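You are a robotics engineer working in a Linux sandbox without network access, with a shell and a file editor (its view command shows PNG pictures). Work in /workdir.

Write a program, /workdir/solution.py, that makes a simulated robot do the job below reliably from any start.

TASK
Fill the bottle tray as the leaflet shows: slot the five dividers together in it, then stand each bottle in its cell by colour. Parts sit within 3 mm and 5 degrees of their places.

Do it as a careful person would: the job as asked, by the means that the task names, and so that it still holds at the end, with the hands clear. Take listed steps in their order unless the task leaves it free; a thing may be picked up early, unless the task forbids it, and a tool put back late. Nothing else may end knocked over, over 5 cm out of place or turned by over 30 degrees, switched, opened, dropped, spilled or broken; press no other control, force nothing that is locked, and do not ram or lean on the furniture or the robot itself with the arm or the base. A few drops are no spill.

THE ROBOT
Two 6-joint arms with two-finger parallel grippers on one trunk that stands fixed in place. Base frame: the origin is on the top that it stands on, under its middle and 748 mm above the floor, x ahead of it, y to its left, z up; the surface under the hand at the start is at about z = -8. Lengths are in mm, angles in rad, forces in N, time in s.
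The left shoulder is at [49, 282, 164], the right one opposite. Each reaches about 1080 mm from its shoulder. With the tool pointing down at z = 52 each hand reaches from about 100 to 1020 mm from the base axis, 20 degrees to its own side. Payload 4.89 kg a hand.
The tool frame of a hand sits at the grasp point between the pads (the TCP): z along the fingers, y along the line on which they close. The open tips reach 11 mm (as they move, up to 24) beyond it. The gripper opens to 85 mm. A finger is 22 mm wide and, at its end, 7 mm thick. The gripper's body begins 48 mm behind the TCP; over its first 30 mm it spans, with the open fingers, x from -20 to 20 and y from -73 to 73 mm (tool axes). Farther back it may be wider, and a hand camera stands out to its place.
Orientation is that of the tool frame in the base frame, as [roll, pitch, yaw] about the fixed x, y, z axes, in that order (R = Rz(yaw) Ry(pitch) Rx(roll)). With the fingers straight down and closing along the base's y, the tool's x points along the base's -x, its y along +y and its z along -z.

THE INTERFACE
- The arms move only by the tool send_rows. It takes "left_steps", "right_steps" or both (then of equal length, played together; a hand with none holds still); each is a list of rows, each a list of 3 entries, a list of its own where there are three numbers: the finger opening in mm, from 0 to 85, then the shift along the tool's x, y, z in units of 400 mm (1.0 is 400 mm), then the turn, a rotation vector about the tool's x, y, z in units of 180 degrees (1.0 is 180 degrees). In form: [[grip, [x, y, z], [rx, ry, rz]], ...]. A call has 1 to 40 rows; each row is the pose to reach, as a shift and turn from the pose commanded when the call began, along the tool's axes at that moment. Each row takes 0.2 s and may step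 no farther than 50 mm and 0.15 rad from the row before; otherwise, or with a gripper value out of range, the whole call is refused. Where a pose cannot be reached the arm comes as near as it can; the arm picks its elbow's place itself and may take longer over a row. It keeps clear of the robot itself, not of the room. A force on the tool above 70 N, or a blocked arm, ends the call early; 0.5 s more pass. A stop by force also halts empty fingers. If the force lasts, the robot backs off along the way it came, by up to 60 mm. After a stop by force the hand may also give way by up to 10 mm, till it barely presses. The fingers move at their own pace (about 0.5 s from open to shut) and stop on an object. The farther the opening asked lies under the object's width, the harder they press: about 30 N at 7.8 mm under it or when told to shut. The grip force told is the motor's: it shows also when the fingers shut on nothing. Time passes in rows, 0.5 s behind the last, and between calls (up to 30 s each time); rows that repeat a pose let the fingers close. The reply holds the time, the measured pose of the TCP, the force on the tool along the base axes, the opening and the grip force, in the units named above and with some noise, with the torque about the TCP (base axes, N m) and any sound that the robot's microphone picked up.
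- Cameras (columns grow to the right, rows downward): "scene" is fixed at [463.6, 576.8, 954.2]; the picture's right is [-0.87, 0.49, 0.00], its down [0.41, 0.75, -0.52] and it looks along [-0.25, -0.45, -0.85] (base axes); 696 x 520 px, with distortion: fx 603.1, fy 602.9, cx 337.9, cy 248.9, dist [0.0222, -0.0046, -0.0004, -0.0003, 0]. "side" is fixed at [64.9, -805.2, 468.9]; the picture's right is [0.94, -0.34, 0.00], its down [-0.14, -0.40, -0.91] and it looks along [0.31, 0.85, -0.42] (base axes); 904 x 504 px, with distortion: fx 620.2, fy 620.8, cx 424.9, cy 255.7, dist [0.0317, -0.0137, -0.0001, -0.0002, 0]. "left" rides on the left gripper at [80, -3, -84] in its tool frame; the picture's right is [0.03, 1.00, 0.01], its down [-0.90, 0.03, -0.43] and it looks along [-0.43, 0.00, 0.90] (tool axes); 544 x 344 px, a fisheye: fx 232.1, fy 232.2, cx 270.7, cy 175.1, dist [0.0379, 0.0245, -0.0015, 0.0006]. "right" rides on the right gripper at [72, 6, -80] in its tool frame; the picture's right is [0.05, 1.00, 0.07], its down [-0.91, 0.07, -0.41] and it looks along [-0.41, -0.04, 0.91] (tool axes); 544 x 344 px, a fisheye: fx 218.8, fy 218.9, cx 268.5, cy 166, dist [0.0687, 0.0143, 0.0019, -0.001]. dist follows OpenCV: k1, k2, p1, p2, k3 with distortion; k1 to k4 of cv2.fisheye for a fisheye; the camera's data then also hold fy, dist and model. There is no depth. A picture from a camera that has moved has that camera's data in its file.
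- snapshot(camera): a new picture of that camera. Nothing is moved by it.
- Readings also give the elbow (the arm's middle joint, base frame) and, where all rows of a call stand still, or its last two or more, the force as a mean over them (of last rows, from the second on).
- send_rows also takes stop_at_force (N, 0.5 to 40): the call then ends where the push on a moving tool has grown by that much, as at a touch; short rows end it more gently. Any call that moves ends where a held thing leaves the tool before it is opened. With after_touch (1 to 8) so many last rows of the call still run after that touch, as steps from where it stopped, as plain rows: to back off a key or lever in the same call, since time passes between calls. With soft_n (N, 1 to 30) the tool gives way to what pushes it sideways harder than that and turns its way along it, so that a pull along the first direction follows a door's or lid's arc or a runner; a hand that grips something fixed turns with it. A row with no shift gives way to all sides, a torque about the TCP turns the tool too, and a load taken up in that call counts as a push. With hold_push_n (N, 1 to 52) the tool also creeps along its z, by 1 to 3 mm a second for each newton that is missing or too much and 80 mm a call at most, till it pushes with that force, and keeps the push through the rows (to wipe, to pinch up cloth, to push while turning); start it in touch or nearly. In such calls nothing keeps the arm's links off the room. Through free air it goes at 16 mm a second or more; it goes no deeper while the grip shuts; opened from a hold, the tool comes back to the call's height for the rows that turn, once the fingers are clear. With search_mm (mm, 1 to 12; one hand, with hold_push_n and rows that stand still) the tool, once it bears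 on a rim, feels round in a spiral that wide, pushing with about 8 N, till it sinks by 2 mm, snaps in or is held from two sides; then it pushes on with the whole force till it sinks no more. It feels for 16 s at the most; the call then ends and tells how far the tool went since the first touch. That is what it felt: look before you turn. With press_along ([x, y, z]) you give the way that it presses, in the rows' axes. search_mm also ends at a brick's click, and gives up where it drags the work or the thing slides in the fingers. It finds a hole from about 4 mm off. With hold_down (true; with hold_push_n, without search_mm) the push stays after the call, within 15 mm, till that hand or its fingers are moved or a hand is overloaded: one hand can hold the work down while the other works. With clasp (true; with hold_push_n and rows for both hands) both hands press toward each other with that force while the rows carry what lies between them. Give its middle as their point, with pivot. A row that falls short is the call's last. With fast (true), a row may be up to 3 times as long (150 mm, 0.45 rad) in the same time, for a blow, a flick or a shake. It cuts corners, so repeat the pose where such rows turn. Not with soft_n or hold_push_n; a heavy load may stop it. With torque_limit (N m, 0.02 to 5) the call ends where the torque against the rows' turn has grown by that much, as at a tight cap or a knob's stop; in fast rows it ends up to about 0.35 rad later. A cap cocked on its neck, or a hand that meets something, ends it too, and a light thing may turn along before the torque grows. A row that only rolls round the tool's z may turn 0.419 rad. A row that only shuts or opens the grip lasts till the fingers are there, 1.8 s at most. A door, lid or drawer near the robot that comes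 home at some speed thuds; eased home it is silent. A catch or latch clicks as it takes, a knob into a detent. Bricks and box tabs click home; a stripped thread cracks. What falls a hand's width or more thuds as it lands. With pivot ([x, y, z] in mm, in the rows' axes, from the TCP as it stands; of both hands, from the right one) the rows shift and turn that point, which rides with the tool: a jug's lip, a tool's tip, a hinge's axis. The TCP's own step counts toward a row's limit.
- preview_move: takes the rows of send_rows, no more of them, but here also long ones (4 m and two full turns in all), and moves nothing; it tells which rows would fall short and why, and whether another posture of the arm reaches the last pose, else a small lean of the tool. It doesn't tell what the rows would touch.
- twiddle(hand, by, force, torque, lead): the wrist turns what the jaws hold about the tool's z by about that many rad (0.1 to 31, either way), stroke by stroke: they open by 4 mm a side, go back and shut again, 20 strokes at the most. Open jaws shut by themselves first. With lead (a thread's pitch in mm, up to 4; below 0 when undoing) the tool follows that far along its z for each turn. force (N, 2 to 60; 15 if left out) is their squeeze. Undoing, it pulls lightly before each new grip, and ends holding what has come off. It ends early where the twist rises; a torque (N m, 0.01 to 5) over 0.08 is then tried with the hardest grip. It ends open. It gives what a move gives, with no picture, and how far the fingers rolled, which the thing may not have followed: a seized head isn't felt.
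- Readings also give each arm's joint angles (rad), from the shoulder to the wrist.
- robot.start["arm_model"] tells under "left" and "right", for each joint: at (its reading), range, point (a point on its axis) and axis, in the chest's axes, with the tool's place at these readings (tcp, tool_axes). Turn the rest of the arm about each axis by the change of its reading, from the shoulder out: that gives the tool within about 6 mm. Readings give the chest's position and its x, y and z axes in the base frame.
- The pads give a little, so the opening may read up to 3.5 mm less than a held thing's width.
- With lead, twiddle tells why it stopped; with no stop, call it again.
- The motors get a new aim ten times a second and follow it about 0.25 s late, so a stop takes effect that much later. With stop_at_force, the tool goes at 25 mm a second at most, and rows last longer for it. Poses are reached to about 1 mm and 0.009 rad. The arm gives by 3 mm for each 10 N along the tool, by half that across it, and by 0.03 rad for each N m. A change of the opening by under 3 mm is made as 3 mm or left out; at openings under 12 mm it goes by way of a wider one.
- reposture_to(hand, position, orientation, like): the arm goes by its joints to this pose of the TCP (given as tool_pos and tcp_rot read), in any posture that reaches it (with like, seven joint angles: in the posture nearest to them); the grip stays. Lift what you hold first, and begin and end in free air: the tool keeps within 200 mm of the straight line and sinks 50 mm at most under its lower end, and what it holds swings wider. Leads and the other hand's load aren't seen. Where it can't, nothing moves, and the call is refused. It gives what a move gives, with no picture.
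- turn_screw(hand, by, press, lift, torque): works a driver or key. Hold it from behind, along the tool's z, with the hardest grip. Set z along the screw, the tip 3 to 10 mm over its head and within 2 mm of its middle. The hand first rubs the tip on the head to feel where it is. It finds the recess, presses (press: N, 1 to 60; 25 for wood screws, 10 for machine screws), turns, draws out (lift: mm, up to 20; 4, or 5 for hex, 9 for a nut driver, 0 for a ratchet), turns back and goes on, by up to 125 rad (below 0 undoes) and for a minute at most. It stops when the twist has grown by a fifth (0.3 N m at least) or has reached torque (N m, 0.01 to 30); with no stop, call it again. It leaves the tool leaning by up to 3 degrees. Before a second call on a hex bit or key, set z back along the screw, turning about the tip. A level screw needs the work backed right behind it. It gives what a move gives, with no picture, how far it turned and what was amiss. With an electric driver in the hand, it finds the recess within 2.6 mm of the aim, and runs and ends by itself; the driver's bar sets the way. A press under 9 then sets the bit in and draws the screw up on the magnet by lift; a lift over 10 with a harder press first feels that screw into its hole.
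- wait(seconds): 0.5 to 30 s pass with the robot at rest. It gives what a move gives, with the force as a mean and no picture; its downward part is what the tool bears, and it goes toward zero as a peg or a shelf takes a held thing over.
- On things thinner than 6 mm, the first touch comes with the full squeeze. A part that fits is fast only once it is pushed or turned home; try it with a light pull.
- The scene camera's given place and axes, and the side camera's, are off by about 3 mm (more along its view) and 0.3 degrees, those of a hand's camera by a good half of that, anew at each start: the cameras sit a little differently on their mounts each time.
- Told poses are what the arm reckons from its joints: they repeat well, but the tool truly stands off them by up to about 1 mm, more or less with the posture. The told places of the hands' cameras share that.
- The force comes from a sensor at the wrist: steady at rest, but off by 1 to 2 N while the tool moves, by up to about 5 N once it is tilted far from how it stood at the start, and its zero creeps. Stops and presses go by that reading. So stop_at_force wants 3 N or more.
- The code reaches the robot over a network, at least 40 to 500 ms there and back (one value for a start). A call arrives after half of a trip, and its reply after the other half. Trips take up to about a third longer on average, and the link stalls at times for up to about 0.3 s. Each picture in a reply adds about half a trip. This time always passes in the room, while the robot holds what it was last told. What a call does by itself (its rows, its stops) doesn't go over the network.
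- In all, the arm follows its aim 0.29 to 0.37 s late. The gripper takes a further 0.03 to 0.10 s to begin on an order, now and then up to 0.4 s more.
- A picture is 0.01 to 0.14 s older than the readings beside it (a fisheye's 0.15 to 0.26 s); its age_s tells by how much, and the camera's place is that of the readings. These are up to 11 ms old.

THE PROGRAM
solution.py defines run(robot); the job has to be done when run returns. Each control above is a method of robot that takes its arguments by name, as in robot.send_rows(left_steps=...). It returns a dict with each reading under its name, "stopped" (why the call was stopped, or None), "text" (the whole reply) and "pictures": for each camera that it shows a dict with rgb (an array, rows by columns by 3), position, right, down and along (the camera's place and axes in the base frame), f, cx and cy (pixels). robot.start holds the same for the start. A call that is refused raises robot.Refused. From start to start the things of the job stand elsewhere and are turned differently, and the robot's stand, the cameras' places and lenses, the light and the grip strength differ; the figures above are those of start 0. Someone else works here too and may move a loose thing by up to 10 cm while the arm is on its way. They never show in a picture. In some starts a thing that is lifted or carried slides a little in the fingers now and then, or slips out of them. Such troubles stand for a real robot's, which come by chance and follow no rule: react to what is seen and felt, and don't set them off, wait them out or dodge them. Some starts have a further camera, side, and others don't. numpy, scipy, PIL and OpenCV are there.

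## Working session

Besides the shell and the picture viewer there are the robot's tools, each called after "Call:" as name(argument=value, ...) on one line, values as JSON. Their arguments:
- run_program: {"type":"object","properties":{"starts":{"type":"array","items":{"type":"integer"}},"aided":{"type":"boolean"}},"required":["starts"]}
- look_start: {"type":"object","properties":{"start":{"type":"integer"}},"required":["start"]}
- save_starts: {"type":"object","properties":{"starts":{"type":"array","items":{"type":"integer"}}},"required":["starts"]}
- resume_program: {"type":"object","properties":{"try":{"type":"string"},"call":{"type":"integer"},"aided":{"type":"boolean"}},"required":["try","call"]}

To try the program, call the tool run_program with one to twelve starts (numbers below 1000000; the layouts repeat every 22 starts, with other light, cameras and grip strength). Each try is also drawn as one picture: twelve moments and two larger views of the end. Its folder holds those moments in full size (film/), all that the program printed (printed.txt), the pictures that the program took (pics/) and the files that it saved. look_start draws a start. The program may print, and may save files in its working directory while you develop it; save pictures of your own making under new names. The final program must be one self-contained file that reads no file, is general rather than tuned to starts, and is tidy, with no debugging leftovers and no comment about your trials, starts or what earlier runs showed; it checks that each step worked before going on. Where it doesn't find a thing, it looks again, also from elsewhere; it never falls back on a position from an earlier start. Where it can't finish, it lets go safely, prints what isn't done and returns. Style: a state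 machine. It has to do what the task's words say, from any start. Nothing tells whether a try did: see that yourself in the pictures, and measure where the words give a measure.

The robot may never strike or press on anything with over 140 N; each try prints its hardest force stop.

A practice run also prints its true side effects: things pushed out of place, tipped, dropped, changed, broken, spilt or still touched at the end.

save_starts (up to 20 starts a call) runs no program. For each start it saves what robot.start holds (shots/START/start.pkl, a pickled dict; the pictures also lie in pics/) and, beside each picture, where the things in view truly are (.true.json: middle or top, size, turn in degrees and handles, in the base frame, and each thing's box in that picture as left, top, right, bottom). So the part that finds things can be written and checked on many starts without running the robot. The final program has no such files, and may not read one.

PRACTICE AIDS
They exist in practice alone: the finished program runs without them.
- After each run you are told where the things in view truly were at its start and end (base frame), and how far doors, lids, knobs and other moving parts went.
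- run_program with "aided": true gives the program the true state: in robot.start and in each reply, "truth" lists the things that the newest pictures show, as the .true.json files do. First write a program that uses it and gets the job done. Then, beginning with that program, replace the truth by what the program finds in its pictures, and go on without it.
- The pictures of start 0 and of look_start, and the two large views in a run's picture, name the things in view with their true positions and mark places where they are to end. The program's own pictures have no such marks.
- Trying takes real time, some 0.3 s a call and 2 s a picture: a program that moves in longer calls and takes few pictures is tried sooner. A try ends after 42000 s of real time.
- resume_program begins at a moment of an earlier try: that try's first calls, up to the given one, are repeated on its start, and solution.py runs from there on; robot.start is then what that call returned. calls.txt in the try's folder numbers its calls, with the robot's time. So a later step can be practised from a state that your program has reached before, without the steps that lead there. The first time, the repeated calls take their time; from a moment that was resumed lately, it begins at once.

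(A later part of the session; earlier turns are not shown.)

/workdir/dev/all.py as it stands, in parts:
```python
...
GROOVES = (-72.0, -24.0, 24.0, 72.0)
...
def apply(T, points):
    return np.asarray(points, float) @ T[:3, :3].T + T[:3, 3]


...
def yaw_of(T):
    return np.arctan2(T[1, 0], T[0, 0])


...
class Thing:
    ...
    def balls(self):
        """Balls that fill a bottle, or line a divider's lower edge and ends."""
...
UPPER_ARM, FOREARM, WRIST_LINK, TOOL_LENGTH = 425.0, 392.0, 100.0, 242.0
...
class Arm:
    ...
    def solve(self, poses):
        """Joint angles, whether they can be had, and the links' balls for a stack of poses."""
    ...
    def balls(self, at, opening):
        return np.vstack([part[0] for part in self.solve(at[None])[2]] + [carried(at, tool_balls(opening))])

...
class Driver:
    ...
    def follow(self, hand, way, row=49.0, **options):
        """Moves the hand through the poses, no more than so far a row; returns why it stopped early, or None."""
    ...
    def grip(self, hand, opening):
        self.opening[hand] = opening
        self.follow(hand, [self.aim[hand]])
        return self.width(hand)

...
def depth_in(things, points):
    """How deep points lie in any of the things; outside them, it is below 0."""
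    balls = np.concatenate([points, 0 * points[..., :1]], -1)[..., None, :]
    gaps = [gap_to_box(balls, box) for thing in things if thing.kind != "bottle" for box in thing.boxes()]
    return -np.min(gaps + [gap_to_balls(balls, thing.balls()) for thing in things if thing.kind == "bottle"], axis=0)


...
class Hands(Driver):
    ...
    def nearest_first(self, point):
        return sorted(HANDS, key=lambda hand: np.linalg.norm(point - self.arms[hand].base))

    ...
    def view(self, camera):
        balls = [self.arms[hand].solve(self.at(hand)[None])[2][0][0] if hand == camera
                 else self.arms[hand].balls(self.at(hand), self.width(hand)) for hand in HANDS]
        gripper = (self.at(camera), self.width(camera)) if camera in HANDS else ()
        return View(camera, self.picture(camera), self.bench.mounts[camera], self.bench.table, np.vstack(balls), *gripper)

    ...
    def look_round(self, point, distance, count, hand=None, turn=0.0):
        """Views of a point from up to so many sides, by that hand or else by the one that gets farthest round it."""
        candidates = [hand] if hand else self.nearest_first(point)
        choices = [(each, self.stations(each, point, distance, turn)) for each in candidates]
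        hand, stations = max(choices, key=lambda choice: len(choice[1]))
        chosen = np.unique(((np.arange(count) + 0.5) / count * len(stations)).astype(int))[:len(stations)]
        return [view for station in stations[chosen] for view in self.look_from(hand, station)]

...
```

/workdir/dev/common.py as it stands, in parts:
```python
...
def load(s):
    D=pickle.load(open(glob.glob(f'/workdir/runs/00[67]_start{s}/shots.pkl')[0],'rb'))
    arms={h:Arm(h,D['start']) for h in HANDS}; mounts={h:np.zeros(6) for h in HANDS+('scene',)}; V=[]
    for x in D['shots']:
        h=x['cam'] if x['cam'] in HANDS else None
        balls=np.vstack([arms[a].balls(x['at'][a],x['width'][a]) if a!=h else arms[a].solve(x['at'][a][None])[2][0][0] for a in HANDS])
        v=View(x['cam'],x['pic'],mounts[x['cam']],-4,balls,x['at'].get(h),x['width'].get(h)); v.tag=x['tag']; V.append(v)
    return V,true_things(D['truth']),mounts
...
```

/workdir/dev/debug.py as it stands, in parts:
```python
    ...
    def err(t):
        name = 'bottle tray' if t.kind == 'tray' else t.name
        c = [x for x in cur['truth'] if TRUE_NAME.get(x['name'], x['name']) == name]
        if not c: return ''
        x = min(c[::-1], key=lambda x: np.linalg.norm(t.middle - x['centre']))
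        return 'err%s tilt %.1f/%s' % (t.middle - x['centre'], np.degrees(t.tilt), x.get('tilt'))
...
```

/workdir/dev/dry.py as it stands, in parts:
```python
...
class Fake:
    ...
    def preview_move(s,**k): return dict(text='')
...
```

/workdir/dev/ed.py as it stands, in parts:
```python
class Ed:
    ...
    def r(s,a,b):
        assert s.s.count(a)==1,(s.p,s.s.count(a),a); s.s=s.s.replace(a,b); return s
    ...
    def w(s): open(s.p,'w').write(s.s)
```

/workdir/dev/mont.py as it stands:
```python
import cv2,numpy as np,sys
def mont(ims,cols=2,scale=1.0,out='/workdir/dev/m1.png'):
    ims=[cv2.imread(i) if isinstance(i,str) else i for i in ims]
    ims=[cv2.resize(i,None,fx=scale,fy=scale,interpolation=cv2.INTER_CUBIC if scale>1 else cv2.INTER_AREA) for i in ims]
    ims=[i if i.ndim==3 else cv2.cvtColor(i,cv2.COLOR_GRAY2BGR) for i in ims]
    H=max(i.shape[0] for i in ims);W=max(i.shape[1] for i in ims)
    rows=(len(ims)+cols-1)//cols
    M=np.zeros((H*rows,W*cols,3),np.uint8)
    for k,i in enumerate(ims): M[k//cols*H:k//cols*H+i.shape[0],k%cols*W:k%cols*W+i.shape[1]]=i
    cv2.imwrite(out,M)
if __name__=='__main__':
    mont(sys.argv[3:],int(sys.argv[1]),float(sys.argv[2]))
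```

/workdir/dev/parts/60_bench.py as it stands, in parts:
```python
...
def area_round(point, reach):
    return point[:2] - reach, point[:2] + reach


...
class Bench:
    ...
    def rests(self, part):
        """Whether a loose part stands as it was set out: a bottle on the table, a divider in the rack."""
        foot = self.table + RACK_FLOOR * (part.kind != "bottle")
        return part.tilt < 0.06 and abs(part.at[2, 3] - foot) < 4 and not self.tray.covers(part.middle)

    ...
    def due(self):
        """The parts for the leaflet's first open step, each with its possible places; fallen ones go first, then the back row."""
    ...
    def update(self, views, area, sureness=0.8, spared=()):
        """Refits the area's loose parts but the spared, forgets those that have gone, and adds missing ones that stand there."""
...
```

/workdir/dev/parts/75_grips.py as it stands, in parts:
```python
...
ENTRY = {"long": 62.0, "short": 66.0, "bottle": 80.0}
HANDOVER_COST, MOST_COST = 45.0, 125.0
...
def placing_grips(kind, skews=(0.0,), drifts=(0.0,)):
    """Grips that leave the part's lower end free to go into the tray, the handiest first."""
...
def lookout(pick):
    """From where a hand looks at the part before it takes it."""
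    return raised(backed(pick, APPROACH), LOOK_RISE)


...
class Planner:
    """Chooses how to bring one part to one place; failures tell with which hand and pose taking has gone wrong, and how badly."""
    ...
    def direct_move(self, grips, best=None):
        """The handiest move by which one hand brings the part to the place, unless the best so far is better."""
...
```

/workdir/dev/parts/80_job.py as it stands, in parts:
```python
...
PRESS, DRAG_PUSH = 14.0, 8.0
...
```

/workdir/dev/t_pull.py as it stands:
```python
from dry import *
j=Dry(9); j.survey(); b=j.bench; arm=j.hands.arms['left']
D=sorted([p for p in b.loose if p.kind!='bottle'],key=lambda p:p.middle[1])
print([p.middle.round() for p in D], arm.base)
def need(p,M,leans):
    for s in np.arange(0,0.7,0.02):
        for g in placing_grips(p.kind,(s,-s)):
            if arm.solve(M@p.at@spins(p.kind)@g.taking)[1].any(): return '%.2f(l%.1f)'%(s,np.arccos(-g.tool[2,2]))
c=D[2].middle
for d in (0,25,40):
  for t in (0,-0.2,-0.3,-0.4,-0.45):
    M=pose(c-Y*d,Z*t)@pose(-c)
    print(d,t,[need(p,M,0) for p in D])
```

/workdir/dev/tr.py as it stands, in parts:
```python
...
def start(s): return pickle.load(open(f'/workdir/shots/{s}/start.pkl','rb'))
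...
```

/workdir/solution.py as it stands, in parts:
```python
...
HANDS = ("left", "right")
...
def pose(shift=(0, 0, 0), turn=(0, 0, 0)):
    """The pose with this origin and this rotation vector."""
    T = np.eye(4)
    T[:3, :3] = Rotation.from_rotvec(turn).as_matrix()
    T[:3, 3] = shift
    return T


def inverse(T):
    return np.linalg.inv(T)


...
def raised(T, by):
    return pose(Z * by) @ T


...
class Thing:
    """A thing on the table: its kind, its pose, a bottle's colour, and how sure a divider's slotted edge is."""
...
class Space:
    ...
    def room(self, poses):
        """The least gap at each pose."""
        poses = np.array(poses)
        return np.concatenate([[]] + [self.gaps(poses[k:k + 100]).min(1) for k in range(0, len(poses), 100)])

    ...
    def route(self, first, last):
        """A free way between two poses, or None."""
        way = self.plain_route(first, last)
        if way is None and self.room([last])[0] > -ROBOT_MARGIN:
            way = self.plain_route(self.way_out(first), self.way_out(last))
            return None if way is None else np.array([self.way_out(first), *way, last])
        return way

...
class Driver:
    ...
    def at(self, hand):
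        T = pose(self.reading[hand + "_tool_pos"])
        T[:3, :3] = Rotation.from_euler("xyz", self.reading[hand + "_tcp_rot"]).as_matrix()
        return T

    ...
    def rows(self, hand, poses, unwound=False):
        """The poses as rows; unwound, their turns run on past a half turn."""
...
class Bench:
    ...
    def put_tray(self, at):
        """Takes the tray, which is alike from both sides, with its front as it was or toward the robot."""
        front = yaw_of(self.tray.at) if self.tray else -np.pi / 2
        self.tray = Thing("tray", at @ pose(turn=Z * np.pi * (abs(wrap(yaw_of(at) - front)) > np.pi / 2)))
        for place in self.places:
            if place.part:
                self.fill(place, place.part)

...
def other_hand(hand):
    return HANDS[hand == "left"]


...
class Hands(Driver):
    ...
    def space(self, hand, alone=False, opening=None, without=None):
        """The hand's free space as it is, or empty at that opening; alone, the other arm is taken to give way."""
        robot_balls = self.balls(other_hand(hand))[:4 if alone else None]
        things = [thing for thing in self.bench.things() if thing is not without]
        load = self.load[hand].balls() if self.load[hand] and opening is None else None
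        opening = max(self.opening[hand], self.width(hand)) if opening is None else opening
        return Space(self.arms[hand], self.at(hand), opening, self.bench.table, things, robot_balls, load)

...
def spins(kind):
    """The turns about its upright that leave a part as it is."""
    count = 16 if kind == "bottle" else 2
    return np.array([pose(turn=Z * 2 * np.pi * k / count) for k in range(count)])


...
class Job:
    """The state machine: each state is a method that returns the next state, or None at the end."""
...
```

```bash
cd /workdir/dev; sed -i 's/(0,-0.2,-0.3,-0.4,-0.45)/(0.1,0.2,0.3,0.35,0.4,0.45)/; s/for d in (0,25,40)/for d in (0,15,25,35)/' t_pull.py; python t_pull.py; for r in $(ls -d ../runs/*); do s=${r##*start}; if [ $((s%22)) = 9 ]; then echo "$r: $(tr '\n' '|' < $r/printed.txt | cut -c1-250)"; fi; done
```

```text
[array([ 321., 1287.,   38.]), array([ 320., 1323.,   38.]), array([ 320., 1359.,   30.]), array([ 319., 1395.,   38.]), array([ 318., 1431.,   38.])] [ 59.9 420.  164. ]
0 0.1 ['0.00(l0.0)', '0.00(l0.3)', '0.00(l0.8)', '0.18(l0.8)', '0.42(l0.5)']
0 0.2 ['0.00(l0.0)', '0.00(l0.3)', '0.00(l0.8)', '0.04(l0.8)', '0.30(l0.8)']
0 0.3 ['0.00(l0.0)', '0.00(l0.3)', '0.00(l0.5)', '0.00(l0.8)', '0.16(l0.8)']
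0 0.35 ['0.00(l0.0)', '0.00(l0.3)', '0.00(l0.5)', '0.00(l0.8)', '0.10(l0.8)']
0 0.4 ['0.00(l0.0)', '0.00(l0.3)', '0.00(l0.5)', '0.00(l0.5)', '0.02(l0.8)']
0 0.45 ['0.00(l0.3)', '0.00(l0.3)', '0.00(l0.5)', '0.00(l0.5)', '0.00(l0.8)']
15 0.1 ['0.00(l0.0)', '0.00(l0.3)', '0.00(l0.8)', '0.08(l0.8)', '0.34(l0.5)']
15 0.2 ['0.00(l0.0)', '0.00(l0.3)', '0.00(l0.5)', '0.00(l0.8)', '0.20(l0.8)']
15 0.3 ['0.00(l0.0)', '0.00(l0.3)', '0.00(l0.5)', '0.00(l0.5)', '0.06(l0.8)']
15 0.35 ['0.00(l0.0)', '0.00(l0.3)', '0.00(l0.5)', '0.00(l0.5)', '0.00(l0.8)']
15 0.4 ['0.00(l0.0)', '0.00(l0.3)', '0.00(l0.5)', '0.00(l0.5)', '0.00(l0.8)']
15 0.45 ['0.00(l0.0)', '0.00(l0.3)', '0.00(l0.3)', '0.00(l0.5)', '0.00(l0.8)']
25 0.1 ['0.00(l0.0)', '0.00(l0.3)', '0.00(l0.5)', '0.02(l0.8)', '0.26(l0.8)']
25 0.2 ['0.00(l0.0)', '0.00(l0.3)', '0.00(l0.5)', '0.00(l0.8)', '0.14(l0.8)']
25 0.3 ['0.00(l0.0)', '0.00(l0.3)', '0.00(l0.3)', '0.00(l0.5)', '0.00(l0.8)']
25 0.35 ['0.00(l0.0)', '0.00(l0.3)', '0.00(l0.3)', '0.00(l0.5)', '0.00(l0.8)']
25 0.4 ['0.00(l0.0)', '0.00(l0.3)', '0.00(l0.3)', '0.00(l0.5)', '0.00(l0.8)']
25 0.45 ['0.00(l0.0)', '0.00(l0.3)', '0.00(l0.3)', '0.00(l0.5)', '0.00(l0.5)']
35 0.1 ['0.00(l0.0)', '0.00(l0.0)', '0.00(l0.5)', '0.00(l0.8)', '0.20(l0.8)']
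35 0.2 ['0.00(l0.0)', '0.00(l0.0)', '0.00(l0.3)', '0.00(l0.5)', '0.06(l0.8)']
35 0.3 ['0.00(l0.0)', '0.00(l0.0)', '0.00(l0.3)', '0.00(l0.5)', '0.00(l0.8)']
35 0.35 ['0.00(l0.0)', '0.00(l0.0)', '0.00(l0.3)', '0.00(l0.5)', '0.00(l0.8)']
35 0.4 ['0.00(l0.0)', '0.00(l0.0)', '0.00(l0.3)', '0.00(l0.3)', '0.00(l0.5)']
35 0.45 ['0.00(l0.0)', '0.00(l0.0)', '0.00(l0.3)', '0.00(l0.3)', '0.00(l0.5)']
../runs/007_start9: 
../runs/015_start31: 
../runs/017_start31: approach: the short divider is not where it was|approach: the short divider is not where it was|drag: no grip could take the short divider as it lay|drag: no grip could take the short divider as it lay|drag: no grip could take the short divider as it
../runs/017_start9: approach: the short divider is not where it was|approach: the short divider is not where it was|The tray is filled.|
../runs/018_start31: align: the tray is not to be seen|align: the tray is not to be seen|align: the tray is not to be seen|align: the tray is not to be seen|align: the tray is not to be seen|align: the tray is not to be seen|align: the tray is not to be seen|align: the t
../runs/018_start53: approach: the short divider is not where it was|approach: the short divider is not where it was|Not in place: red bottle, yellow bottle, green bottle, blue bottle, white bottle, red bottle, yellow bottle, green bottle, blue bottle, white bottle|
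../runs/018_start75: approach: the short divider is not where it was|lift: stopped in row 7 (left hand): the held thing left the tool; the commanded pose is now the measured one|align: out of reach|release: out of reach|Not in place: red bottle, yellow bottle, green bott
../runs/019_start31: approach: the short divider is not where it was|approach: the short divider is not where it was|approach: the short divider is not where it was|Not in place: red bottle, yellow bottle, green bottle, blue bottle, white bottle, red bottle, yellow bottl
../runs/019_start75: approach: the short divider is not where it was|Not in place: red bottle, yellow bottle, green bottle, blue bottle, white bottle, red bottle, yellow bottle, green bottle, blue bottle, white bottle|
../runs/019_start97: Not in place: red bottle, yellow bottle, green bottle, blue bottle, white bottle, red bottle, yellow bottle, green bottle, blue bottle, white bottle|
../runs/024_start163: The tray is filled.|
../runs/031_start185: approach: the short divider is not where it was|Not in place: red bottle, yellow bottle, green bottle, blue bottle, white bottle, red bottle, yellow bottle, green bottle, blue bottle, white bottle|
../runs/037_start471: approach: the short divider is not where it was|approach: the short divider is not where it was|drag: no grip could take the short divider as it lay|drag: no grip could take the short divider as it lay|drag: no grip could take the short divider as it
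../runs/038_start471: {'left_tool_pos': [289.8, 1385.0, 75.9], 'left_tcp_rot': [2.817, 0.536, 3.051], 'left_wrist_force': [0.4, 1.2, 1.9], 'left_grip_width': 6.8, 'left_joint angles': [-1.602, 1.299, 0.0, 0.363, 1.969, 1.025, -1.515]}|[([315.0, 1433.0, 44.0], 1), ([316.0,
../runs/039_start471: {'left_tool_pos': [292.3, 1345.0, 153.1], 'left_tcp_rot': [2.805, 0.53, 3.041], 'left_wrist_force': [-0.3, 1.2, -1.3], 'left_grip_width': 4.2, 'left_joint angles': [-1.6, 1.058, 0.0, 0.651, 2.023, 1.028, -1.52]}|[([324.0, 1465.0, 15.0], 115), ([318.0bash: ../runs/015_start31/printed.txt: No such file or directory
```

Call:
save_starts(starts=[478,459,471])

```text
shots/478: start.pkl, pics/000_scene.true.json, pics/000_right.true.json, pics/000_left.true.json, pics/000_side.true.json
shots/459: start.pkl, pics/000_scene.true.json, pics/000_right.true.json, pics/000_left.true.json, pics/000_side.true.json
shots/471: start.pkl, pics/000_scene.true.json, pics/000_right.true.json, pics/000_left.true.json, pics/000_side.true.json
```

```bash
cd /workdir/dev; cat tr.py; python dry.py 478 16 459; awk '$2>700 && $2<900' ../runs/037_start478/calls.txt | tr '\n' ';'
```

```text
import json,glob,pickle,numpy as np
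def truth(s):
    out=[]
    for f in glob.glob(f'/workdir/shots/{s}/pics/*.true.json'):
        for t in json.load(open(f))['things']:
            if not any(o['name']==t['name'] and o['centre']==t['centre'] for o in out): out.append(t)
    return sorted(out,key=lambda t:(t['name'],t['centre']))
def start(s): return pickle.load(open(f'/workdir/shots/{s}/start.pkl','rb'))
if __name__=='__main__':
  for s in range(19):
    d=start(s)
    print('==',s,d['left_tool_pos'],d['right_tool_pos'],d['left_tcp_rot'],d['right_tcp_rot'],d['chest position'])
    for c,p in d['pictures'].items(): print('   ',c,p['position'],p['along'],p['f'],p['rgb'].shape,p['model'])
    T=truth(s)
    for t in T:
        if 'bottle tray'==t['name'] or 'bottle' not in t['name']: print('   ',t['name'],t['centre'],t['size'],t['yaw'],t['foot_top_z'])
    print('   ',[(t['name'][:2],int(t['centre'][0]),int(t['centre'][1])) for t in T if t['name'].endswith('bottle')], set(tuple(t['size']) for t in T if t['name'].endswith('bottle')))
The tray is filled.
478 GR sL sL11 sL sL bR6 bR bR- bR bR bR bR bR bR bR t=599 cpu 19 worst 3.3
The tray is filled.
16 GR sL sL6 sL sL bR6 bR bR- bR bR bR bR bR bR bR t=594 cpu 21 worst 3.7
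The tray is filled.
459 GR sL11 sR sL sL bR bR bR bR bR bR bR bR bR- bL t=518 cpu 12 worst 3.0
414 700.1 s preview_move;415 704.2 s send_rows;416 704.3 s preview_move;417 704.6 s preview_move;418 709.8 s send_rows;419 710.0 s snapshot;420 710.2 s snapshot;421 713.4 s send_rows;422 713.5 s snapshot;423 713.8 s snapshot;424 715.0 s send_rows;425 716.0 s send_rows;426 717.0 s send_rows;427 723.6 s send_rows;428 724.8 s send_rows;429 726.1 s send_rows;430 727.1 s send_rows;431 728.7 s send_rows;432 728.9 s snapshot;433 729.3 s preview_move;434 733.5 s send_rows;435 733.6 s snapshot;436 735.2 s send_rows;437 736.2 s send_rows;438 737.3 s send_rows;439 738.3 s send_rows;440 740.7 s send_rows;441 742.0 s send_rows;442 743.6 s send_rows;443 743.9 s preview_move;444 749.1 s send_rows;445 749.3 s preview_move;446 751.0 s send_rows;447 752.4 s send_rows;448 754.0 s send_rows;449 754.3 s preview_move;450 759.5 s send_rows;451 759.7 s snapshot;452 759.9 s preview_move;453 763.0 s send_rows;454 763.1 s snapshot;455 763.4 s preview_move;456 767.2 s send_rows;457 767.4 s snapshot;458 768.2 s preview_move;459 772.9 s send_rows;460 773.0 s snapshot;461 773.3 s snapshot;462 773.5 s snapshot;463 778.2 s preview_move;464 784.4 s send_rows;465 784.5 s snapshot;466 785.0 s preview_move;467 788.0 s send_rows;468 788.1 s snapshot;469 788.4 s preview_move;470 791.4 s send_rows;471 791.5 s snapshot;472 791.8 s preview_move;473 794.8 s send_rows;474 795.0 s snapshot;475 795.2 s preview_move;476 798.3 s send_rows;477 798.4 s snapshot;478 802.1 s preview_move;479 807.4 s send_rows;480 807.5 s snapshot;481 807.8 s preview_move;482 812.4 s send_rows;483 812.6 s snapshot;484 812.9 s preview_move;485 817.5 s send_rows;486 817.6 s snapshot;487 818.9 s preview_move;488 826.3 s send_rows;489 826.5 s snapshot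;490 828.4 s send_rows;491 829.5 s send_rows;492 830.5 s send_rows;493 831.5 s send_rows;494 834.1 s send_rows;495 835.1 s send_rows;496 836.1 s send_rows;497 837.2 s send_rows;498 838.8 s send_rows;499 841.3 s send_rows;500 849.6 s send_rows;501 850.8 s send_rows;502 852.5 s send_rows;503 854.0 s send_rows;504 854.2 s preview_move;505 857.6 s send_rows;506 857.8 s snapshot;507 858.2 s preview_move;508 861.2 s send_rows;509 861.4 s snapshot;510 861.6 s preview_move;511 864.7 s send_rows;512 864.8 s snapshot;513 865.1 s preview_move;514 868.1 s send_rows;515 868.2 s snapshot;516 868.5 s snapshot;517 868.7 s snapshot;518 873.0 s preview_move;519 880.0 s send_rows;520 880.3 s snapshot;521 880.8 s preview_move;522 883.8 s send_rows;523 883.9 s snapshot;524 884.2 s preview_move;525 887.2 s send_rows;526 887.4 s snapshot;527 887.6 s preview_move;528 890.7 s send_rows;529 890.8 s snapshot;530 891.0 s preview_move;531 894.1 s send_rows;532 894.2 s snapshot;533 897.8 s preview_move;
```

```bash
cd /workdir/dev; cat > trace.py <<'EOF'


import pickle
np.set_printoptions(precision=2, suppress=True, linewidth=200)
NAMES={'floor':'red','lemon':'yellow','pine':'green','rinse':'blue','silver':'white'}
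def true_things(truth):
    out=[]
    for t in truth:
        kind={'bottle tray':'tray','long divider':'long','short divider':'short'}.get(t['name'],'bottle' if t['name'].endswith(' bottle') and t['name'].split()[0] in NAMES else None)
        if kind and not any(np.allclose(o.at[:2,3],t['centre'][:2]) and o.kind==kind for o in out): out.append(Thing(kind,pose(t['centre'][:2]+[t['foot_top_z'][0]],Z*np.radians(t['yaw'])),NAMES.get(t['name'].split()[0])))
    return out
def run(robot):
    reps = [robot.snapshot(camera=c) for c in ('scene', 'left', 'right')]
    robot.start['pictures'] = {c: p for r in reps for c, p in r['pictures'].items()}
    truth = [t for r in reps for t in r['truth']]
    pickle.dump(dict(start=robot.start, truth=truth), open('state.pkl', 'wb'))
    job = Job(robot); H, b = job.hands, job.bench
    T = true_things(truth); tray = [t for t in T if t.kind == 'tray'][0]; b.table = tray.at[2, 3]; b.put_tray(tray.at)
    h = min(HANDS, key=H.width); part = min(T, key=lambda t: np.linalg.norm(t.top - H.at(h)[:3, 3])); b.loose = [t for t in T if t not in (tray, part)]
    H.load[h] = Thing('bottle', inverse(H.at(h)) @ part.at); H.opening[h] = 0
    print(h, H.at(h), H.at(other_hand(h)), part.middle)
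    for k, spin in enumerate(spins('bottle')[::2]):
        goal = raised(b.tray.at @ pose((-48, 24, 4)) @ spin @ inverse(H.load[h].at), 128)
        way = H.space(h).route(H.aim[h], goal)
        print(k, H.space(h).room([H.aim[h], goal]), None if way is None else (len(way), way[:8, :3, 3].round().tolist(), robot.preview_move(**H.rows(h, way[:40], True))['text'][:260]))
EOF
cat parts/*.py trace.py > ../solution.py
```

```text
(no output)
```

Call:
resume_program(try="037_start478", call=444, aided=true)

```text
start 478: the program ran to its end; ended at 751 s after 11 calls; force stops 0; side effects: lot yellow1 is still touched; picture: runs/041_start478/film.png
truly, at the start (base frame, mm): bottle tray middle [231.0, 153.0, 14.0], turned -7.0 degrees; long divider middle [301.0, 353.0, 26.0], turned 21.0 degrees; short divider middle [275.0, 421.0, 34.0], turned -159.0 degrees; short divider middle [288.0, 387.0, 34.0], turned -159.0 degrees; short divider middle [314.0, 320.0, 34.0], turned -159.0 degrees; short divider middle [327.0, 286.0, 34.0], turned -159.0 degrees; floor polish bottle middle [24.0, -198.0, 43.0], turned -30.0 degrees; floor polish bottle middle [133.0, -76.0, 43.0], turned -38.0 degrees; lemon oil bottle middle [382.0, -27.0, 43.0], turned -93.0 degrees; lemon oil bottle middle [11.0, -91.0, 43.0], turned -125.0 degrees; pine wash bottle middle [206.0, -306.0, 43.0], turned -63.0 degrees; pine wash bottle middle [256.0, -130.0, 43.0], turned -93.0 degrees; rinse aid bottle middle [309.0, -212.0, 43.0], turned 54.0 degrees; rinse aid bottle middle [313.0, -277.0, 43.0], turned 21.0 degrees; silver dip bottle middle [388.0, -198.0, 43.0], turned -9.0 degrees; silver dip bottle middle [264.0, -370.0, 43.0], turned 12.0 degrees
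truly, at the end (base frame, mm): bottle tray middle [231.0, 153.0, 14.0], turned -7.0 degrees; long divider middle [231.0, 152.0, 22.0], turned -7.0 degrees; short divider middle [159.0, 161.0, 30.0], turned 83.0 degrees; short divider middle [207.0, 155.0, 30.0], turned 83.0 degrees; short divider middle [302.0, 144.0, 30.0], turned 83.0 degrees; short divider middle [255.0, 150.0, 30.0], turned 83.0 degrees; floor polish bottle middle [139.0, 188.0, 47.0], turned -15.0 degrees; floor polish bottle middle [133.0, -76.0, 43.0], turned -38.0 degrees; lemon oil bottle middle [382.0, -27.0, 43.0], turned -93.0 degrees; lemon oil bottle middle [11.0, -91.0, 68.0], turned -125.0 degrees; pine wash bottle middle [235.0, 176.0, 47.0], turned -3.0 degrees; pine wash bottle middle [256.0, -130.0, 43.0], turned -93.0 degrees; rinse aid bottle middle [309.0, -212.0, 43.0], turned 54.0 degrees; rinse aid bottle middle [282.0, 171.0, 47.0], turned 81.0 degrees; silver dip bottle middle [388.0, -198.0, 43.0], turned -9.0 degrees; silver dip bottle middle [329.0, 163.0, 47.0], turned 95.0 degrees
right [[ -0.38  -0.92  -0.    11.3 ]
 [ -0.92   0.38   0.   -91.2 ]
 [  0.     0.    -1.   124.2 ]
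 [  0.     0.     0.     1.  ]] [[ -1.    -0.01  -0.   469.2 ]
 [ -0.01   1.     0.01 170.  ]
 [  0.     0.01  -1.   419.5 ]
 [  0.     0.     0.     1.  ]] [ 11. -91.  68.]
0 [13.84 35.75] (20, [[11.0, -91.0, 159.0], [11.0, -91.0, 194.0], [11.0, -91.0, 228.0], [34.0, -81.0, 228.0], [56.0, -71.0, 229.0], [77.0, -61.0, 229.0], [97.0, -49.0, 229.0], [115.0, -37.0, 229.0]], 'every row is in reach')
1 [13.84 35.75] (26, [[11.0, -91.0, 159.0], [11.0, -91.0, 194.0], [11.0, -91.0, 228.0], [28.0, -84.0, 228.0], [44.0, -77.0, 228.0], [60.0, -69.0, 229.0], [75.0, -62.0, 229.0], [90.0, -54.0, 229.0]], 'every row is in reach')
2 [13.84 35.75] (24, [[11.0, -91.0, 159.0], [11.0, -91.0, 194.0], [11.0, -91.0, 228.0], [41.0, -91.0, 228.0], [70.0, -90.0, 228.0], [99.0, -89.0, 229.0], [126.0, -87.0, 229.0], [150.0, -84.0, 229.0]], 'every row is in reach')
3 [13.84 29.58] (18, [[11.0, -91.0, 159.0], [11.0, -91.0, 194.0], [11.0, -91.0, 228.0], [54.0, -91.0, 228.0], [95.0, -89.0, 229.0], [133.0, -86.0, 229.0], [167.0, -80.0, 229.0], [195.0, -71.0, 229.0]], 'every row is in reach')
4 [13.84 35.75] (13, [[11.0, -91.0, 159.0], [11.0, -91.0, 194.0], [11.0, -91.0, 228.0], [51.0, -74.0, 229.0], [88.0, -55.0, 229.0], [121.0, -33.0, 229.0], [147.0, -7.0, 230.0], [167.0, 24.0, 230.0]], 'every row is in reach')
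5 [13.84 35.75] (13, [[11.0, -91.0, 159.0], [11.0, -91.0, 194.0], [11.0, -91.0, 228.0], [51.0, -74.0, 229.0], [88.0, -55.0, 229.0], [121.0, -33.0, 229.0], [147.0, -7.0, 230.0], [167.0, 24.0, 230.0]], 'every row is in reach')
6 [13.84 35.75] (13, [[11.0, -91.0, 159.0], [11.0, -91.0, 194.0], [11.0, -91.0, 228.0], [51.0, -74.0, 229.0], [88.0, -55.0, 229.0], [121.0, -33.0, 229.0], [147.0, -7.0, 230.0], [167.0, 24.0, 230.0]], 'every row is in reach')
7 [13.84 35.75] (14, [[11.0, -91.0, 159.0], [11.0, -91.0, 194.0], [11.0, -91.0, 228.0], [47.0, -75.0, 228.0], [81.0, -59.0, 229.0], [112.0, -39.0, 229.0], [137.0, -17.0, 229.0], [158.0, 8.0, 230.0]], 'every row is in reach')
```

Call:
resume_program(try="037_start478", call=499, aided=true)

```text
start 478: the program ran to its end; ended at 844 s after 4 calls; force stops 0; side effects: lot yellow1 is still touched; picture: runs/042_start478/film.png
truly, at the start (base frame, mm): bottle tray middle [231.0, 153.0, 14.0], turned -7.0 degrees; long divider middle [301.0, 353.0, 26.0], turned 21.0 degrees; short divider middle [275.0, 421.0, 34.0], turned -159.0 degrees; short divider middle [288.0, 387.0, 34.0], turned -159.0 degrees; short divider middle [314.0, 320.0, 34.0], turned -159.0 degrees; short divider middle [327.0, 286.0, 34.0], turned -159.0 degrees; floor polish bottle middle [24.0, -198.0, 43.0], turned -30.0 degrees; floor polish bottle middle [133.0, -76.0, 43.0], turned -38.0 degrees; lemon oil bottle middle [382.0, -27.0, 43.0], turned -93.0 degrees; lemon oil bottle middle [11.0, -91.0, 43.0], turned -125.0 degrees; pine wash bottle middle [206.0, -306.0, 43.0], turned -63.0 degrees; pine wash bottle middle [256.0, -130.0, 43.0], turned -93.0 degrees; rinse aid bottle middle [309.0, -212.0, 43.0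], turned 54.0 degrees; rinse aid bottle middle [313.0, -277.0, 43.0], turned 21.0 degrees; silver dip bottle middle [388.0, -198.0, 43.0], turned -9.0 degrees; silver dip bottle middle [264.0, -370.0, 43.0], turned 12.0 degrees
truly, at the end (base frame, mm): bottle tray middle [231.0, 153.0, 14.0], turned -7.0 degrees; long divider middle [231.0, 152.0, 22.0], turned -7.0 degrees; short divider middle [159.0, 161.0, 30.0], turned 83.0 degrees; short divider middle [207.0, 155.0, 30.0], turned 83.0 degrees; short divider middle [302.0, 144.0, 30.0], turned 83.0 degrees; short divider middle [255.0, 150.0, 30.0], turned 83.0 degrees; floor polish bottle middle [139.0, 188.0, 47.0], turned -15.0 degrees; floor polish bottle middle [133.0, -76.0, 43.0], turned -38.0 degrees; lemon oil bottle middle [382.0, -27.0, 43.0], turned -93.0 degrees; lemon oil bottle middle [-73.0, -119.0, 96.0], turned 55.0 degrees; pine wash bottle middle [235.0, 176.0, 47.0], turned -3.0 degrees; pine wash bottle middle [256.0, -130.0, 43.0], turned -93.0 degrees; rinse aid bottle middle [309.0, -212.0, 43.0], turned 54.0 degrees; rinse aid bottle middle [282.0, 171.0, 47.0], turned 81.0 degrees; silver dip bottle middle [388.0, -198.0, 43.0], turned -9.0 degrees; silver dip bottle middle [329.0, 163.0, 47.0], turned 95.0 degrees
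right [[   0.42   -0.54    0.73 -121.  ]
 [  -0.63   -0.75   -0.19  -91.5 ]
 [   0.65   -0.38   -0.66  108.2 ]
 [   0.      0.      0.      1.  ]] [[  0.01  -1.    -0.   230.6 ]
 [ -1.    -0.01   0.08 143.8 ]
 [ -0.08   0.    -1.   194.7 ]
 [  0.     0.     0.     1.  ]] [ -73. -119.  121.]
0 [-41.   -56.11] None
1 [-41.   -41.47] None
2 [-41.  -40.2] None
3 [-41.   -19.41] None
4 [-41.   -52.81] (45, [[-121.0, -92.0, 134.0], [-121.0, -92.0, 159.0], [-111.0, -91.0, 159.0], [-100.0, -90.0, 159.0], [-90.0, -89.0, 159.0], [-80.0, -87.0, 159.0], [-70.0, -86.0, 160.0], [-60.0, -85.0, 160.0]], "right hand would fall short: row 18, 19, 20, 21, 22, 23, 24, 25, 26, 27, 28, 29, 30, 31, 32, 33, 34, 35, 36, 37, 38, 39, 40 (row 18: the arm would meet the robot's body; short by 11.0 mm and 0.175 rad; another posture of the arm reaches the last pose)")
5 [-41.   -33.58] None
6 [-41.  -35.1] None
7 [-41.   -34.42] None
```

```bash
cd /workdir/runs; awk '$2>740 && $2<860' 032_start459/calls.txt | tr '\n' ';'; ls 042_start478/pics; cd 042_start478/pics; python ../../../dev/mont.py 2 1.0 *_scene.png *_right.png
```

```text
477 742.1 s send_rows;478 742.3 s preview_move;479 745.6 s send_rows;480 745.8 s snapshot;481 747.5 s send_rows;482 748.4 s send_rows;483 749.4 s send_rows;484 750.4 s send_rows;485 752.8 s send_rows;486 753.9 s send_rows;487 755.5 s send_rows;488 755.7 s preview_move;489 759.6 s send_rows;490 759.7 s preview_move;491 759.9 s preview_move;492 764.9 s send_rows;493 765.0 s snapshot;494 765.2 s snapshot;495 768.4 s send_rows;496 768.5 s snapshot;497 768.8 s snapshot;498 769.9 s send_rows;499 770.9 s send_rows;500 771.9 s send_rows;501 778.4 s send_rows;502 779.6 s send_rows;503 780.8 s send_rows;504 781.8 s send_rows;505 783.1 s send_rows;506 783.3 s snapshot;507 783.6 s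 preview_move;508 786.0 s send_rows;509 786.1 s snapshot;510 787.6 s send_rows;511 788.6 s send_rows;512 789.6 s send_rows;513 790.6 s send_rows;514 793.0 s send_rows;515 794.1 s send_rows;516 795.7 s send_rows;517 796.0 s preview_move;518 801.0 s send_rows;519 801.5 s preview_move;520 801.7 s preview_move;521 804.9 s send_rows;522 807.3 s send_rows;523 808.5 s send_rows;524 810.0 s send_rows;525 811.6 s send_rows;526 811.8 s preview_move;527 815.6 s send_rows;528 815.7 s snapshot;529 816.2 s preview_move;530 820.0 s send_rows;531 820.1 s snapshot;532 820.3 s preview_move;533 823.3 s send_rows;534 823.5 s snapshot;535 823.7 s preview_move;536 827.5 s send_rows;537 827.7 s snapshot;538 828.0 s snapshot;539 828.2 s snapshot;540 831.8 s preview_move;541 839.6 s send_rows;542 839.7 s snapshot;543 840.0 s preview_move;544 843.0 s send_rows;545 843.1 s snapshot;546 843.4 s preview_move;547 846.3 s send_rows;548 846.5 s snapshot;549 846.7 s preview_move;550 849.7 s send_rows;551 849.8 s snapshot;552 850.1 s preview_move;553 853.1 s send_rows;554 853.2 s snapshot;555 856.3 s preview_move;554_scene.json
554_scene.png
555_left.json
555_left.png
556_right.json
556_right.png
```

```bash
cd /workdir/dev; cp -r parts parts_v5; cat > e7.py <<'EOF'
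from ed import Ed
Ed('parts/60_bench.py').r('''    def place_rack(self):
        shorts = [part for part in self.loose if part.kind == "short" and self.rests(part)]
''','''    def racked(self):
        return [part for part in self.loose if part.kind != "bottle" and self.rests(part)]

    def place_rack(self):
        shorts = [part for part in self.racked() if part.kind == "short"]
''').w()
Ed('parts/75_grips.py').r('''MEETINGS = np.array([''','''RACK_PULLS, RACK_TURNS = (0, 16, 32), (0, 0.2, -0.2, 0.3, -0.3, 0.4, -0.4)
MEETINGS = np.array([''').r('''    spin turns the grip round the part where it is taken, and end_spin where it is put; end_spin is None to hand it on.
''','''    spin turns the grip round the part where it is taken, and end_spin where it is put; end_spin is None to hand it on.
    With rack_shift, the part only serves as a handle by which its rack is moved so.
''').r('''        self.giver, self.watched, self.entry = None, False, ENTRY[part.kind]
''','''        self.giver = self.rack_shift = None
        self.watched, self.entry = False, ENTRY[part.kind]
''').r('''    def handover(self, held):''','''    def rack_move(self):
        """If dividers in the full rack are beyond reach, a move that draws the rack a little nearer by the part; or None."""
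        rack, racked = self.bench.rack, self.bench.racked()
        arm = self.hands.arms[self.hands.nearest_first(rack.middle)[0]]

        def remoteness(shift):
            reached = lambda part, grip: arm.solve(lookout(shift @ part.at @ self.spins @ grip.tool))[1].any()
            return [next((grip.cost for grip in placing_grips(part.kind) if reached(part, grip)), MOST_COST) for part in racked]

        far = np.linalg.norm(rack.middle - arm.base) > UPPER_ARM + FOREARM and MOST_COST in remoteness(np.eye(4))
        move = self.direct_move(placing_grips(self.part.kind)) if far else None
        if not move or move.cost > MOST_COST:
            return None
        toward = Y * np.sign((arm.base - rack.middle) @ rack.at[:3, 1])
        shifts = [rack.at @ pose(toward * pull, Z * turn) @ inverse(rack.at) for pull in RACK_PULLS for turn in RACK_TURNS]
        outline = np.vstack([part.balls()[:, :3] for part in racked])
        others = [thing for thing in self.others if thing not in racked + [rack]]
        depths = [depth_in(others, apply(shift, outline)).max() for shift in shifts]
        fine = (depths <= max(depths[0], -30)) & arm.solve(lookout(shifts @ move.pick))[1]
        move.rack_shift = min(itertools.compress(shifts, fine), key=lambda shift: sum(remoteness(shift)), default=shifts[0])
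        return None if move.rack_shift is shifts[0] else move

    def handover(self, held):''').r('''depths = [depth_in(others, apply(shift, outline)).max() for shift in shifts]''','''depths = np.array([depth_in(others, apply(shift, outline)).max() for shift in shifts])''').w()
Ed('parts/80_job.py').r('''        self.calibrated = self.troubled = False''','''        self.calibrated = self.troubled = self.rack_drawn = False''').r(
'''        for part, places in bench.due():
            planners''','''        if bench.rack and len(bench.racked()) > len(GROOVES) and not self.rack_drawn:
            self.move = Planner(hands, bench.racked()[0], bench.places[2], self.failures).rack_move()
            if self.move:
                return self.approach
        for part, places in bench.due():
            planners''').r('''        hands.load[hand] = Thing(move.part.kind, inverse(hold)''','''        if move.rack_shift is not None:
            return self.draw_rack
        hands.load[hand] = Thing(move.part.kind, inverse(hold)''').r('''    def lift(self):''','''    def draw_rack(self):
        """Draws the rack nearer by the divider in the fingers, lets go, and looks where the dividers now stand."""
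        bench, hands, move = self.bench, self.hands, self.move
        self.rack_drawn = True
        hands.follow(move.hand, [raised(move.rack_shift @ hands.aim[move.hand], 1)], row=3.0, stop_at_force=PRESS)
        for thing in bench.racked() + [bench.rack]:
            thing.at = move.rack_shift @ thing.at
        hands.grip(move.hand, move.grip.openings[1])
        hands.move(move.hand, [lookout(hands.aim[move.hand])], row=20.0)
        hands.grip(move.hand, 85.0)
        self.focus = bench.rack.top
        bench.update([hands.view(move.hand)] + hands.look_round(self.focus, 260, 3), area_round(self.focus, 200))
        return self.choose

    def lift(self):''').w()
EOF
python e7.py; python - <<'EOF'
from ed import Ed
Ed('dry.py').r('''        if n=='drag': out.append('DRAG')
''','''        if n=='drag': out.append('DRAG')
        if n=='draw_rack': out.append('RACK%.1f/%d'%(yaw_of(m.rack_shift),np.linalg.norm(apply(m.rack_shift,j.bench.rack.middle)-j.bench.rack.middle)))
''').r('''if m.grip.slack else '')))''','''if m.grip.slack else '')+'d'*bool(m.grip.drift)))''').w()
Ed('debug.py').r('''            if name in ('choose', 'hand_over') and m:''','''            if name == 'draw_rack': out = str([(p.name, p.middle, np.degrees(yaw_of(p.at)).round(1), err(p)) for p in bench.racked()]) + str([(f.support.round(2), f.count) for f in cur['fits'] if f.count > 5]) + str({(tuple(t['centre']), t['yaw']) for t in cur['truth'] if 'divider' in t['name']})
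            if name in ('choose', 'hand_over') and m:''').w()
EOF
python dry.py 9 471 163 0; sh build.sh; cat lg.sh
```

```text
The tray is filled.
9 RACK0.4/31 GL13- sL- sL6- sL11- sL16- bL- bL- bL- bL- bL- bL- bL- bL- bL- bL- t=458 cpu 4 worst 0.7
The tray is filled.
471 RACK0.4/31 GL13- sL6- sL6- sL11- sL16- bL- bL- bL- bL- bL- bL- bL- bL- bL- bL- t=460 cpu 4 worst 0.8
The tray is filled.
163 GL sL sL sL sL bR11 bR bR bR bR bR bR bR bR bR t=491 cpu 5 worst 0.3
The tray is filled.
0 GR sL11 sR sL sL bR11 bR bR bR bR bR bL bR bR bR t=506 cpu 6 worst 0.8
2516 solution.py
# condensed log: lg.sh RUN from to
awk -v a=${2:-0} -v b=${3:-99999} '{if ($1+0>0 && $1!="stop") t=$1+0; if (t>=a && t<=b) print}' /workdir/runs/$1/log.txt | grep -vE " (release|press|lift|carry|recover|insert|take_over) +[0-9.]+s *$" | sed -E 's/ +[0-9.]+s / /; s/table .*missing/miss/; s/leaflet True//; s/stopped in row [0-9]+ \([a-z]+ hand\)://; s/array//g; s/ divider//g; s/\| tray.*off/off/; s/\| tray.*//; s/ +/ /g' | cut -c1-170
```

Call:
run_program(starts=[471,31,75], aided=true)

```text
start 471: the program ran to its end; ended at 324 s after 254 calls; force stops 0; side effects: none; picture: runs/043_start471/film.png
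truly, at the start (base frame, mm): bottle tray middle [298.0, 1070.0, 22.0], turned 45.0 degrees; long divider middle [320.0, 1359.0, 34.0], turned 1.0 degrees; short divider middle [318.0, 1431.0, 42.0], turned -179.0 degrees; short divider middle [319.0, 1395.0, 42.0], turned 2.0 degrees; short divider middle [320.0, 1323.0, 42.0], turned -179.0 degrees; short divider middle [321.0, 1287.0, 42.0], turned -179.0 degrees; floor polish bottle middle [185.0, 850.0, 51.0], turned -162.0 degrees; floor polish bottle middle [123.0, 945.0, 51.0], turned -175.0 degrees; lemon oil bottle middle [304.0, 930.0, 51.0], turned 5.0 degrees; lemon oil bottle middle [271.0, 762.0, 51.0], turned 6.0 degrees; pine wash bottle middle [380.0, 839.0, 51.0], turned -82.0 degrees; pine wash bottle middle [68.0, 846.0, 51.0], turned -4.0 degrees; rinse aid bottle middle [160.0, 676.0, 51.0], turned 162.0 degrees; rinse aid bottle middle [217.0, 923.0, 51.0], turned 45.0 degrees; silver dip bottle middle [433.0, 888.0, 51.0], turned 12.0 degrees; silver dip bottle middle [252.0, 684.0, 51.0], turned -178.0 degrees
truly, at the end (base frame, mm): bottle tray middle [298.0, 1072.0, 22.0], turned 45.0 degrees; long divider middle [298.0, 1072.0, 30.0], turned 45.0 degrees; short divider middle [247.0, 1021.0, 38.0], turned 135.0 degrees; short divider middle [281.0, 1055.0, 38.0], turned -45.0 degrees; short divider middle [315.0, 1089.0, 38.0], turned 135.0 degrees; short divider middle [349.0, 1123.0, 38.0], turned 135.0 degrees; floor polish bottle middle [185.0, 850.0, 51.0], turned -162.0 degrees; floor polish bottle middle [123.0, 945.0, 51.0], turned -175.0 degrees; lemon oil bottle middle [304.0, 930.0, 51.0], turned 5.0 degrees; lemon oil bottle middle [271.0, 762.0, 51.0], turned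 6.0 degrees; pine wash bottle middle [380.0, 839.0, 51.0], turned -82.0 degrees; pine wash bottle middle [68.0, 846.0, 51.0], turned -4.0 degrees; rinse aid bottle middle [160.0, 676.0, 51.0], turned 162.0 degrees; rinse aid bottle middle [217.0, 923.0, 51.0], turned 45.0 degrees; silver dip bottle middle [433.0, 888.0, 51.0], turned 12.0 degrees; silver dip bottle middle [252.0, 684.0, 51.0], turned -178.0 degrees
Not in place: red bottle, yellow bottle, green bottle, blue bottle, white bottle, red bottle, yellow bottle, green bottle, blue bottle, white bottle

start 31: the program ran to its end; ended at 324 s after 256 calls; force stops 0; side effects: none; picture: runs/043_start31/film.png
truly, at the start (base frame, mm): bottle tray middle [298.0, 1070.0, 20.0], turned 45.0 degrees; long divider middle [320.0, 1359.0, 32.0], turned 1.0 degrees; short divider middle [318.0, 1431.0, 40.0], turned -179.0 degrees; short divider middle [319.0, 1395.0, 40.0], turned 2.0 degrees; short divider middle [320.0, 1323.0, 40.0], turned -179.0 degrees; short divider middle [321.0, 1287.0, 40.0], turned -179.0 degrees; floor polish bottle middle [185.0, 850.0, 49.0], turned -162.0 degrees; floor polish bottle middle [123.0, 945.0, 49.0], turned -175.0 degrees; lemon oil bottle middle [304.0, 930.0, 49.0], turned 5.0 degrees; lemon oil bottle middle [271.0, 762.0, 49.0], turned 6.0 degrees; pine wash bottle middle [380.0, 839.0, 49.0], turned -82.0 degrees; pine wash bottle middle [68.0, 846.0, 49.0], turned -4.0 degrees; rinse aid bottle middle [160.0, 676.0, 49.0], turned 162.0 degrees; rinse aid bottle middle [217.0, 923.0, 49.0], turned 45.0 degrees; silver dip bottle middle [433.0, 888.0, 49.0], turned 12.0 degrees; silver dip bottle middle [252.0, 684.0, 49.0], turned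 -178.0 degrees
truly, at the end (base frame, mm): bottle tray middle [297.0, 1073.0, 20.0], turned 45.0 degrees; long divider middle [297.0, 1074.0, 28.0], turned 45.0 degrees; short divider middle [246.0, 1023.0, 36.0], turned 135.0 degrees; short divider middle [280.0, 1057.0, 36.0], turned -45.0 degrees; short divider middle [314.0, 1091.0, 36.0], turned 135.0 degrees; short divider middle [348.0, 1125.0, 36.0], turned 135.0 degrees; floor polish bottle middle [185.0, 850.0, 49.0], turned -162.0 degrees; floor polish bottle middle [123.0, 945.0, 49.0], turned -175.0 degrees; lemon oil bottle middle [304.0, 930.0, 49.0], turned 5.0 degrees; lemon oil bottle middle [271.0, 762.0, 49.0], turned 6.0 degrees; pine wash bottle middle [380.0, 839.0, 49.0], turned -82.0 degrees; pine wash bottle middle [68.0, 846.0, 49.0], turned -4.0 degrees; rinse aid bottle middle [160.0, 676.0, 49.0], turned 162.0 degrees; rinse aid bottle middle [217.0, 923.0, 49.0], turned 45.0 degrees; silver dip bottle middle [433.0, 888.0, 49.0], turned 12.0 degrees; silver dip bottle middle [252.0, 684.0, 49.0], turned -178.0 degrees
Not in place: red bottle, yellow bottle, green bottle, blue bottle, white bottle, red bottle, yellow bottle, green bottle, blue bottle, white bottle

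start 75: the program ran to its end; ended at 423 s after 272 calls; force stops 0; side effects: none; picture: runs/043_start75/film.png
truly, at the start (base frame, mm): bottle tray middle [298.0, 1070.0, 21.0], turned 45.0 degrees; long divider middle [320.0, 1359.0, 33.0], turned 1.0 degrees; short divider middle [318.0, 1431.0, 41.0], turned -179.0 degrees; short divider middle [319.0, 1395.0, 41.0], turned 2.0 degrees; short divider middle [320.0, 1323.0, 41.0], turned -179.0 degrees; short divider middle [321.0, 1287.0, 41.0], turned -179.0 degrees; floor polish bottle middle [185.0, 850.0, 50.0], turned -162.0 degrees; floor polish bottle middle [123.0, 945.0, 50.0], turned -175.0 degrees; lemon oil bottle middle [304.0, 930.0, 50.0], turned 5.0 degrees; lemon oil bottle middle [271.0, 762.0, 50.0], turned 6.0 degrees; pine wash bottle middle [380.0, 839.0, 50.0], turned -82.0 degrees; pine wash bottle middle [68.0, 846.0, 50.0], turned -4.0 degrees; rinse aid bottle middle [160.0, 676.0, 50.0], turned 162.0 degrees; rinse aid bottle middle [217.0, 923.0, 50.0], turned 45.0 degrees; silver dip bottle middle [433.0, 888.0, 50.0], turned 12.0 degrees; silver dip bottle middle [252.0, 684.0, 50.0], turned -178.0 degrees
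truly, at the end (base frame, mm): bottle tray middle [293.0, 1077.0, 21.0], turned 46.0 degrees; long divider middle [293.0, 1078.0, 29.0], turned 46.0 degrees; short divider middle [243.0, 1026.0, 37.0], turned 136.0 degrees; short divider middle [276.0, 1060.0, 37.0], turned -44.0 degrees; short divider middle [310.0, 1095.0, 37.0], turned 136.0 degrees; short divider middle [343.0, 1129.0, 37.0], turned 136.0 degrees; floor polish bottle middle [185.0, 850.0, 50.0], turned -162.0 degrees; floor polish bottle middle [123.0, 945.0, 50.0], turned -175.0 degrees; lemon oil bottle middle [304.0, 930.0, 50.0], turned 5.0 degrees; lemon oil bottle middle [271.0, 762.0, 50.0], turned 6.0 degrees; pine wash bottle middle [380.0, 839.0, 50.0], turned -82.0 degrees; pine wash bottle middle [68.0, 846.0, 50.0], turned -4.0 degrees; rinse aid bottle middle [160.0, 676.0, 50.0], turned 162.0 degrees; rinse aid bottle middle [217.0, 923.0, 50.0], turned 45.0 degrees; silver dip bottle middle [433.0, 888.0, 50.0], turned 12.0 degrees; silver dip bottle middle [252.0, 684.0, 50.0], turned -178.0 degrees
Not in place: red bottle, yellow bottle, green bottle, blue bottle, white bottle, red bottle, yellow bottle, green bottle, blue bottle, white bottle
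```

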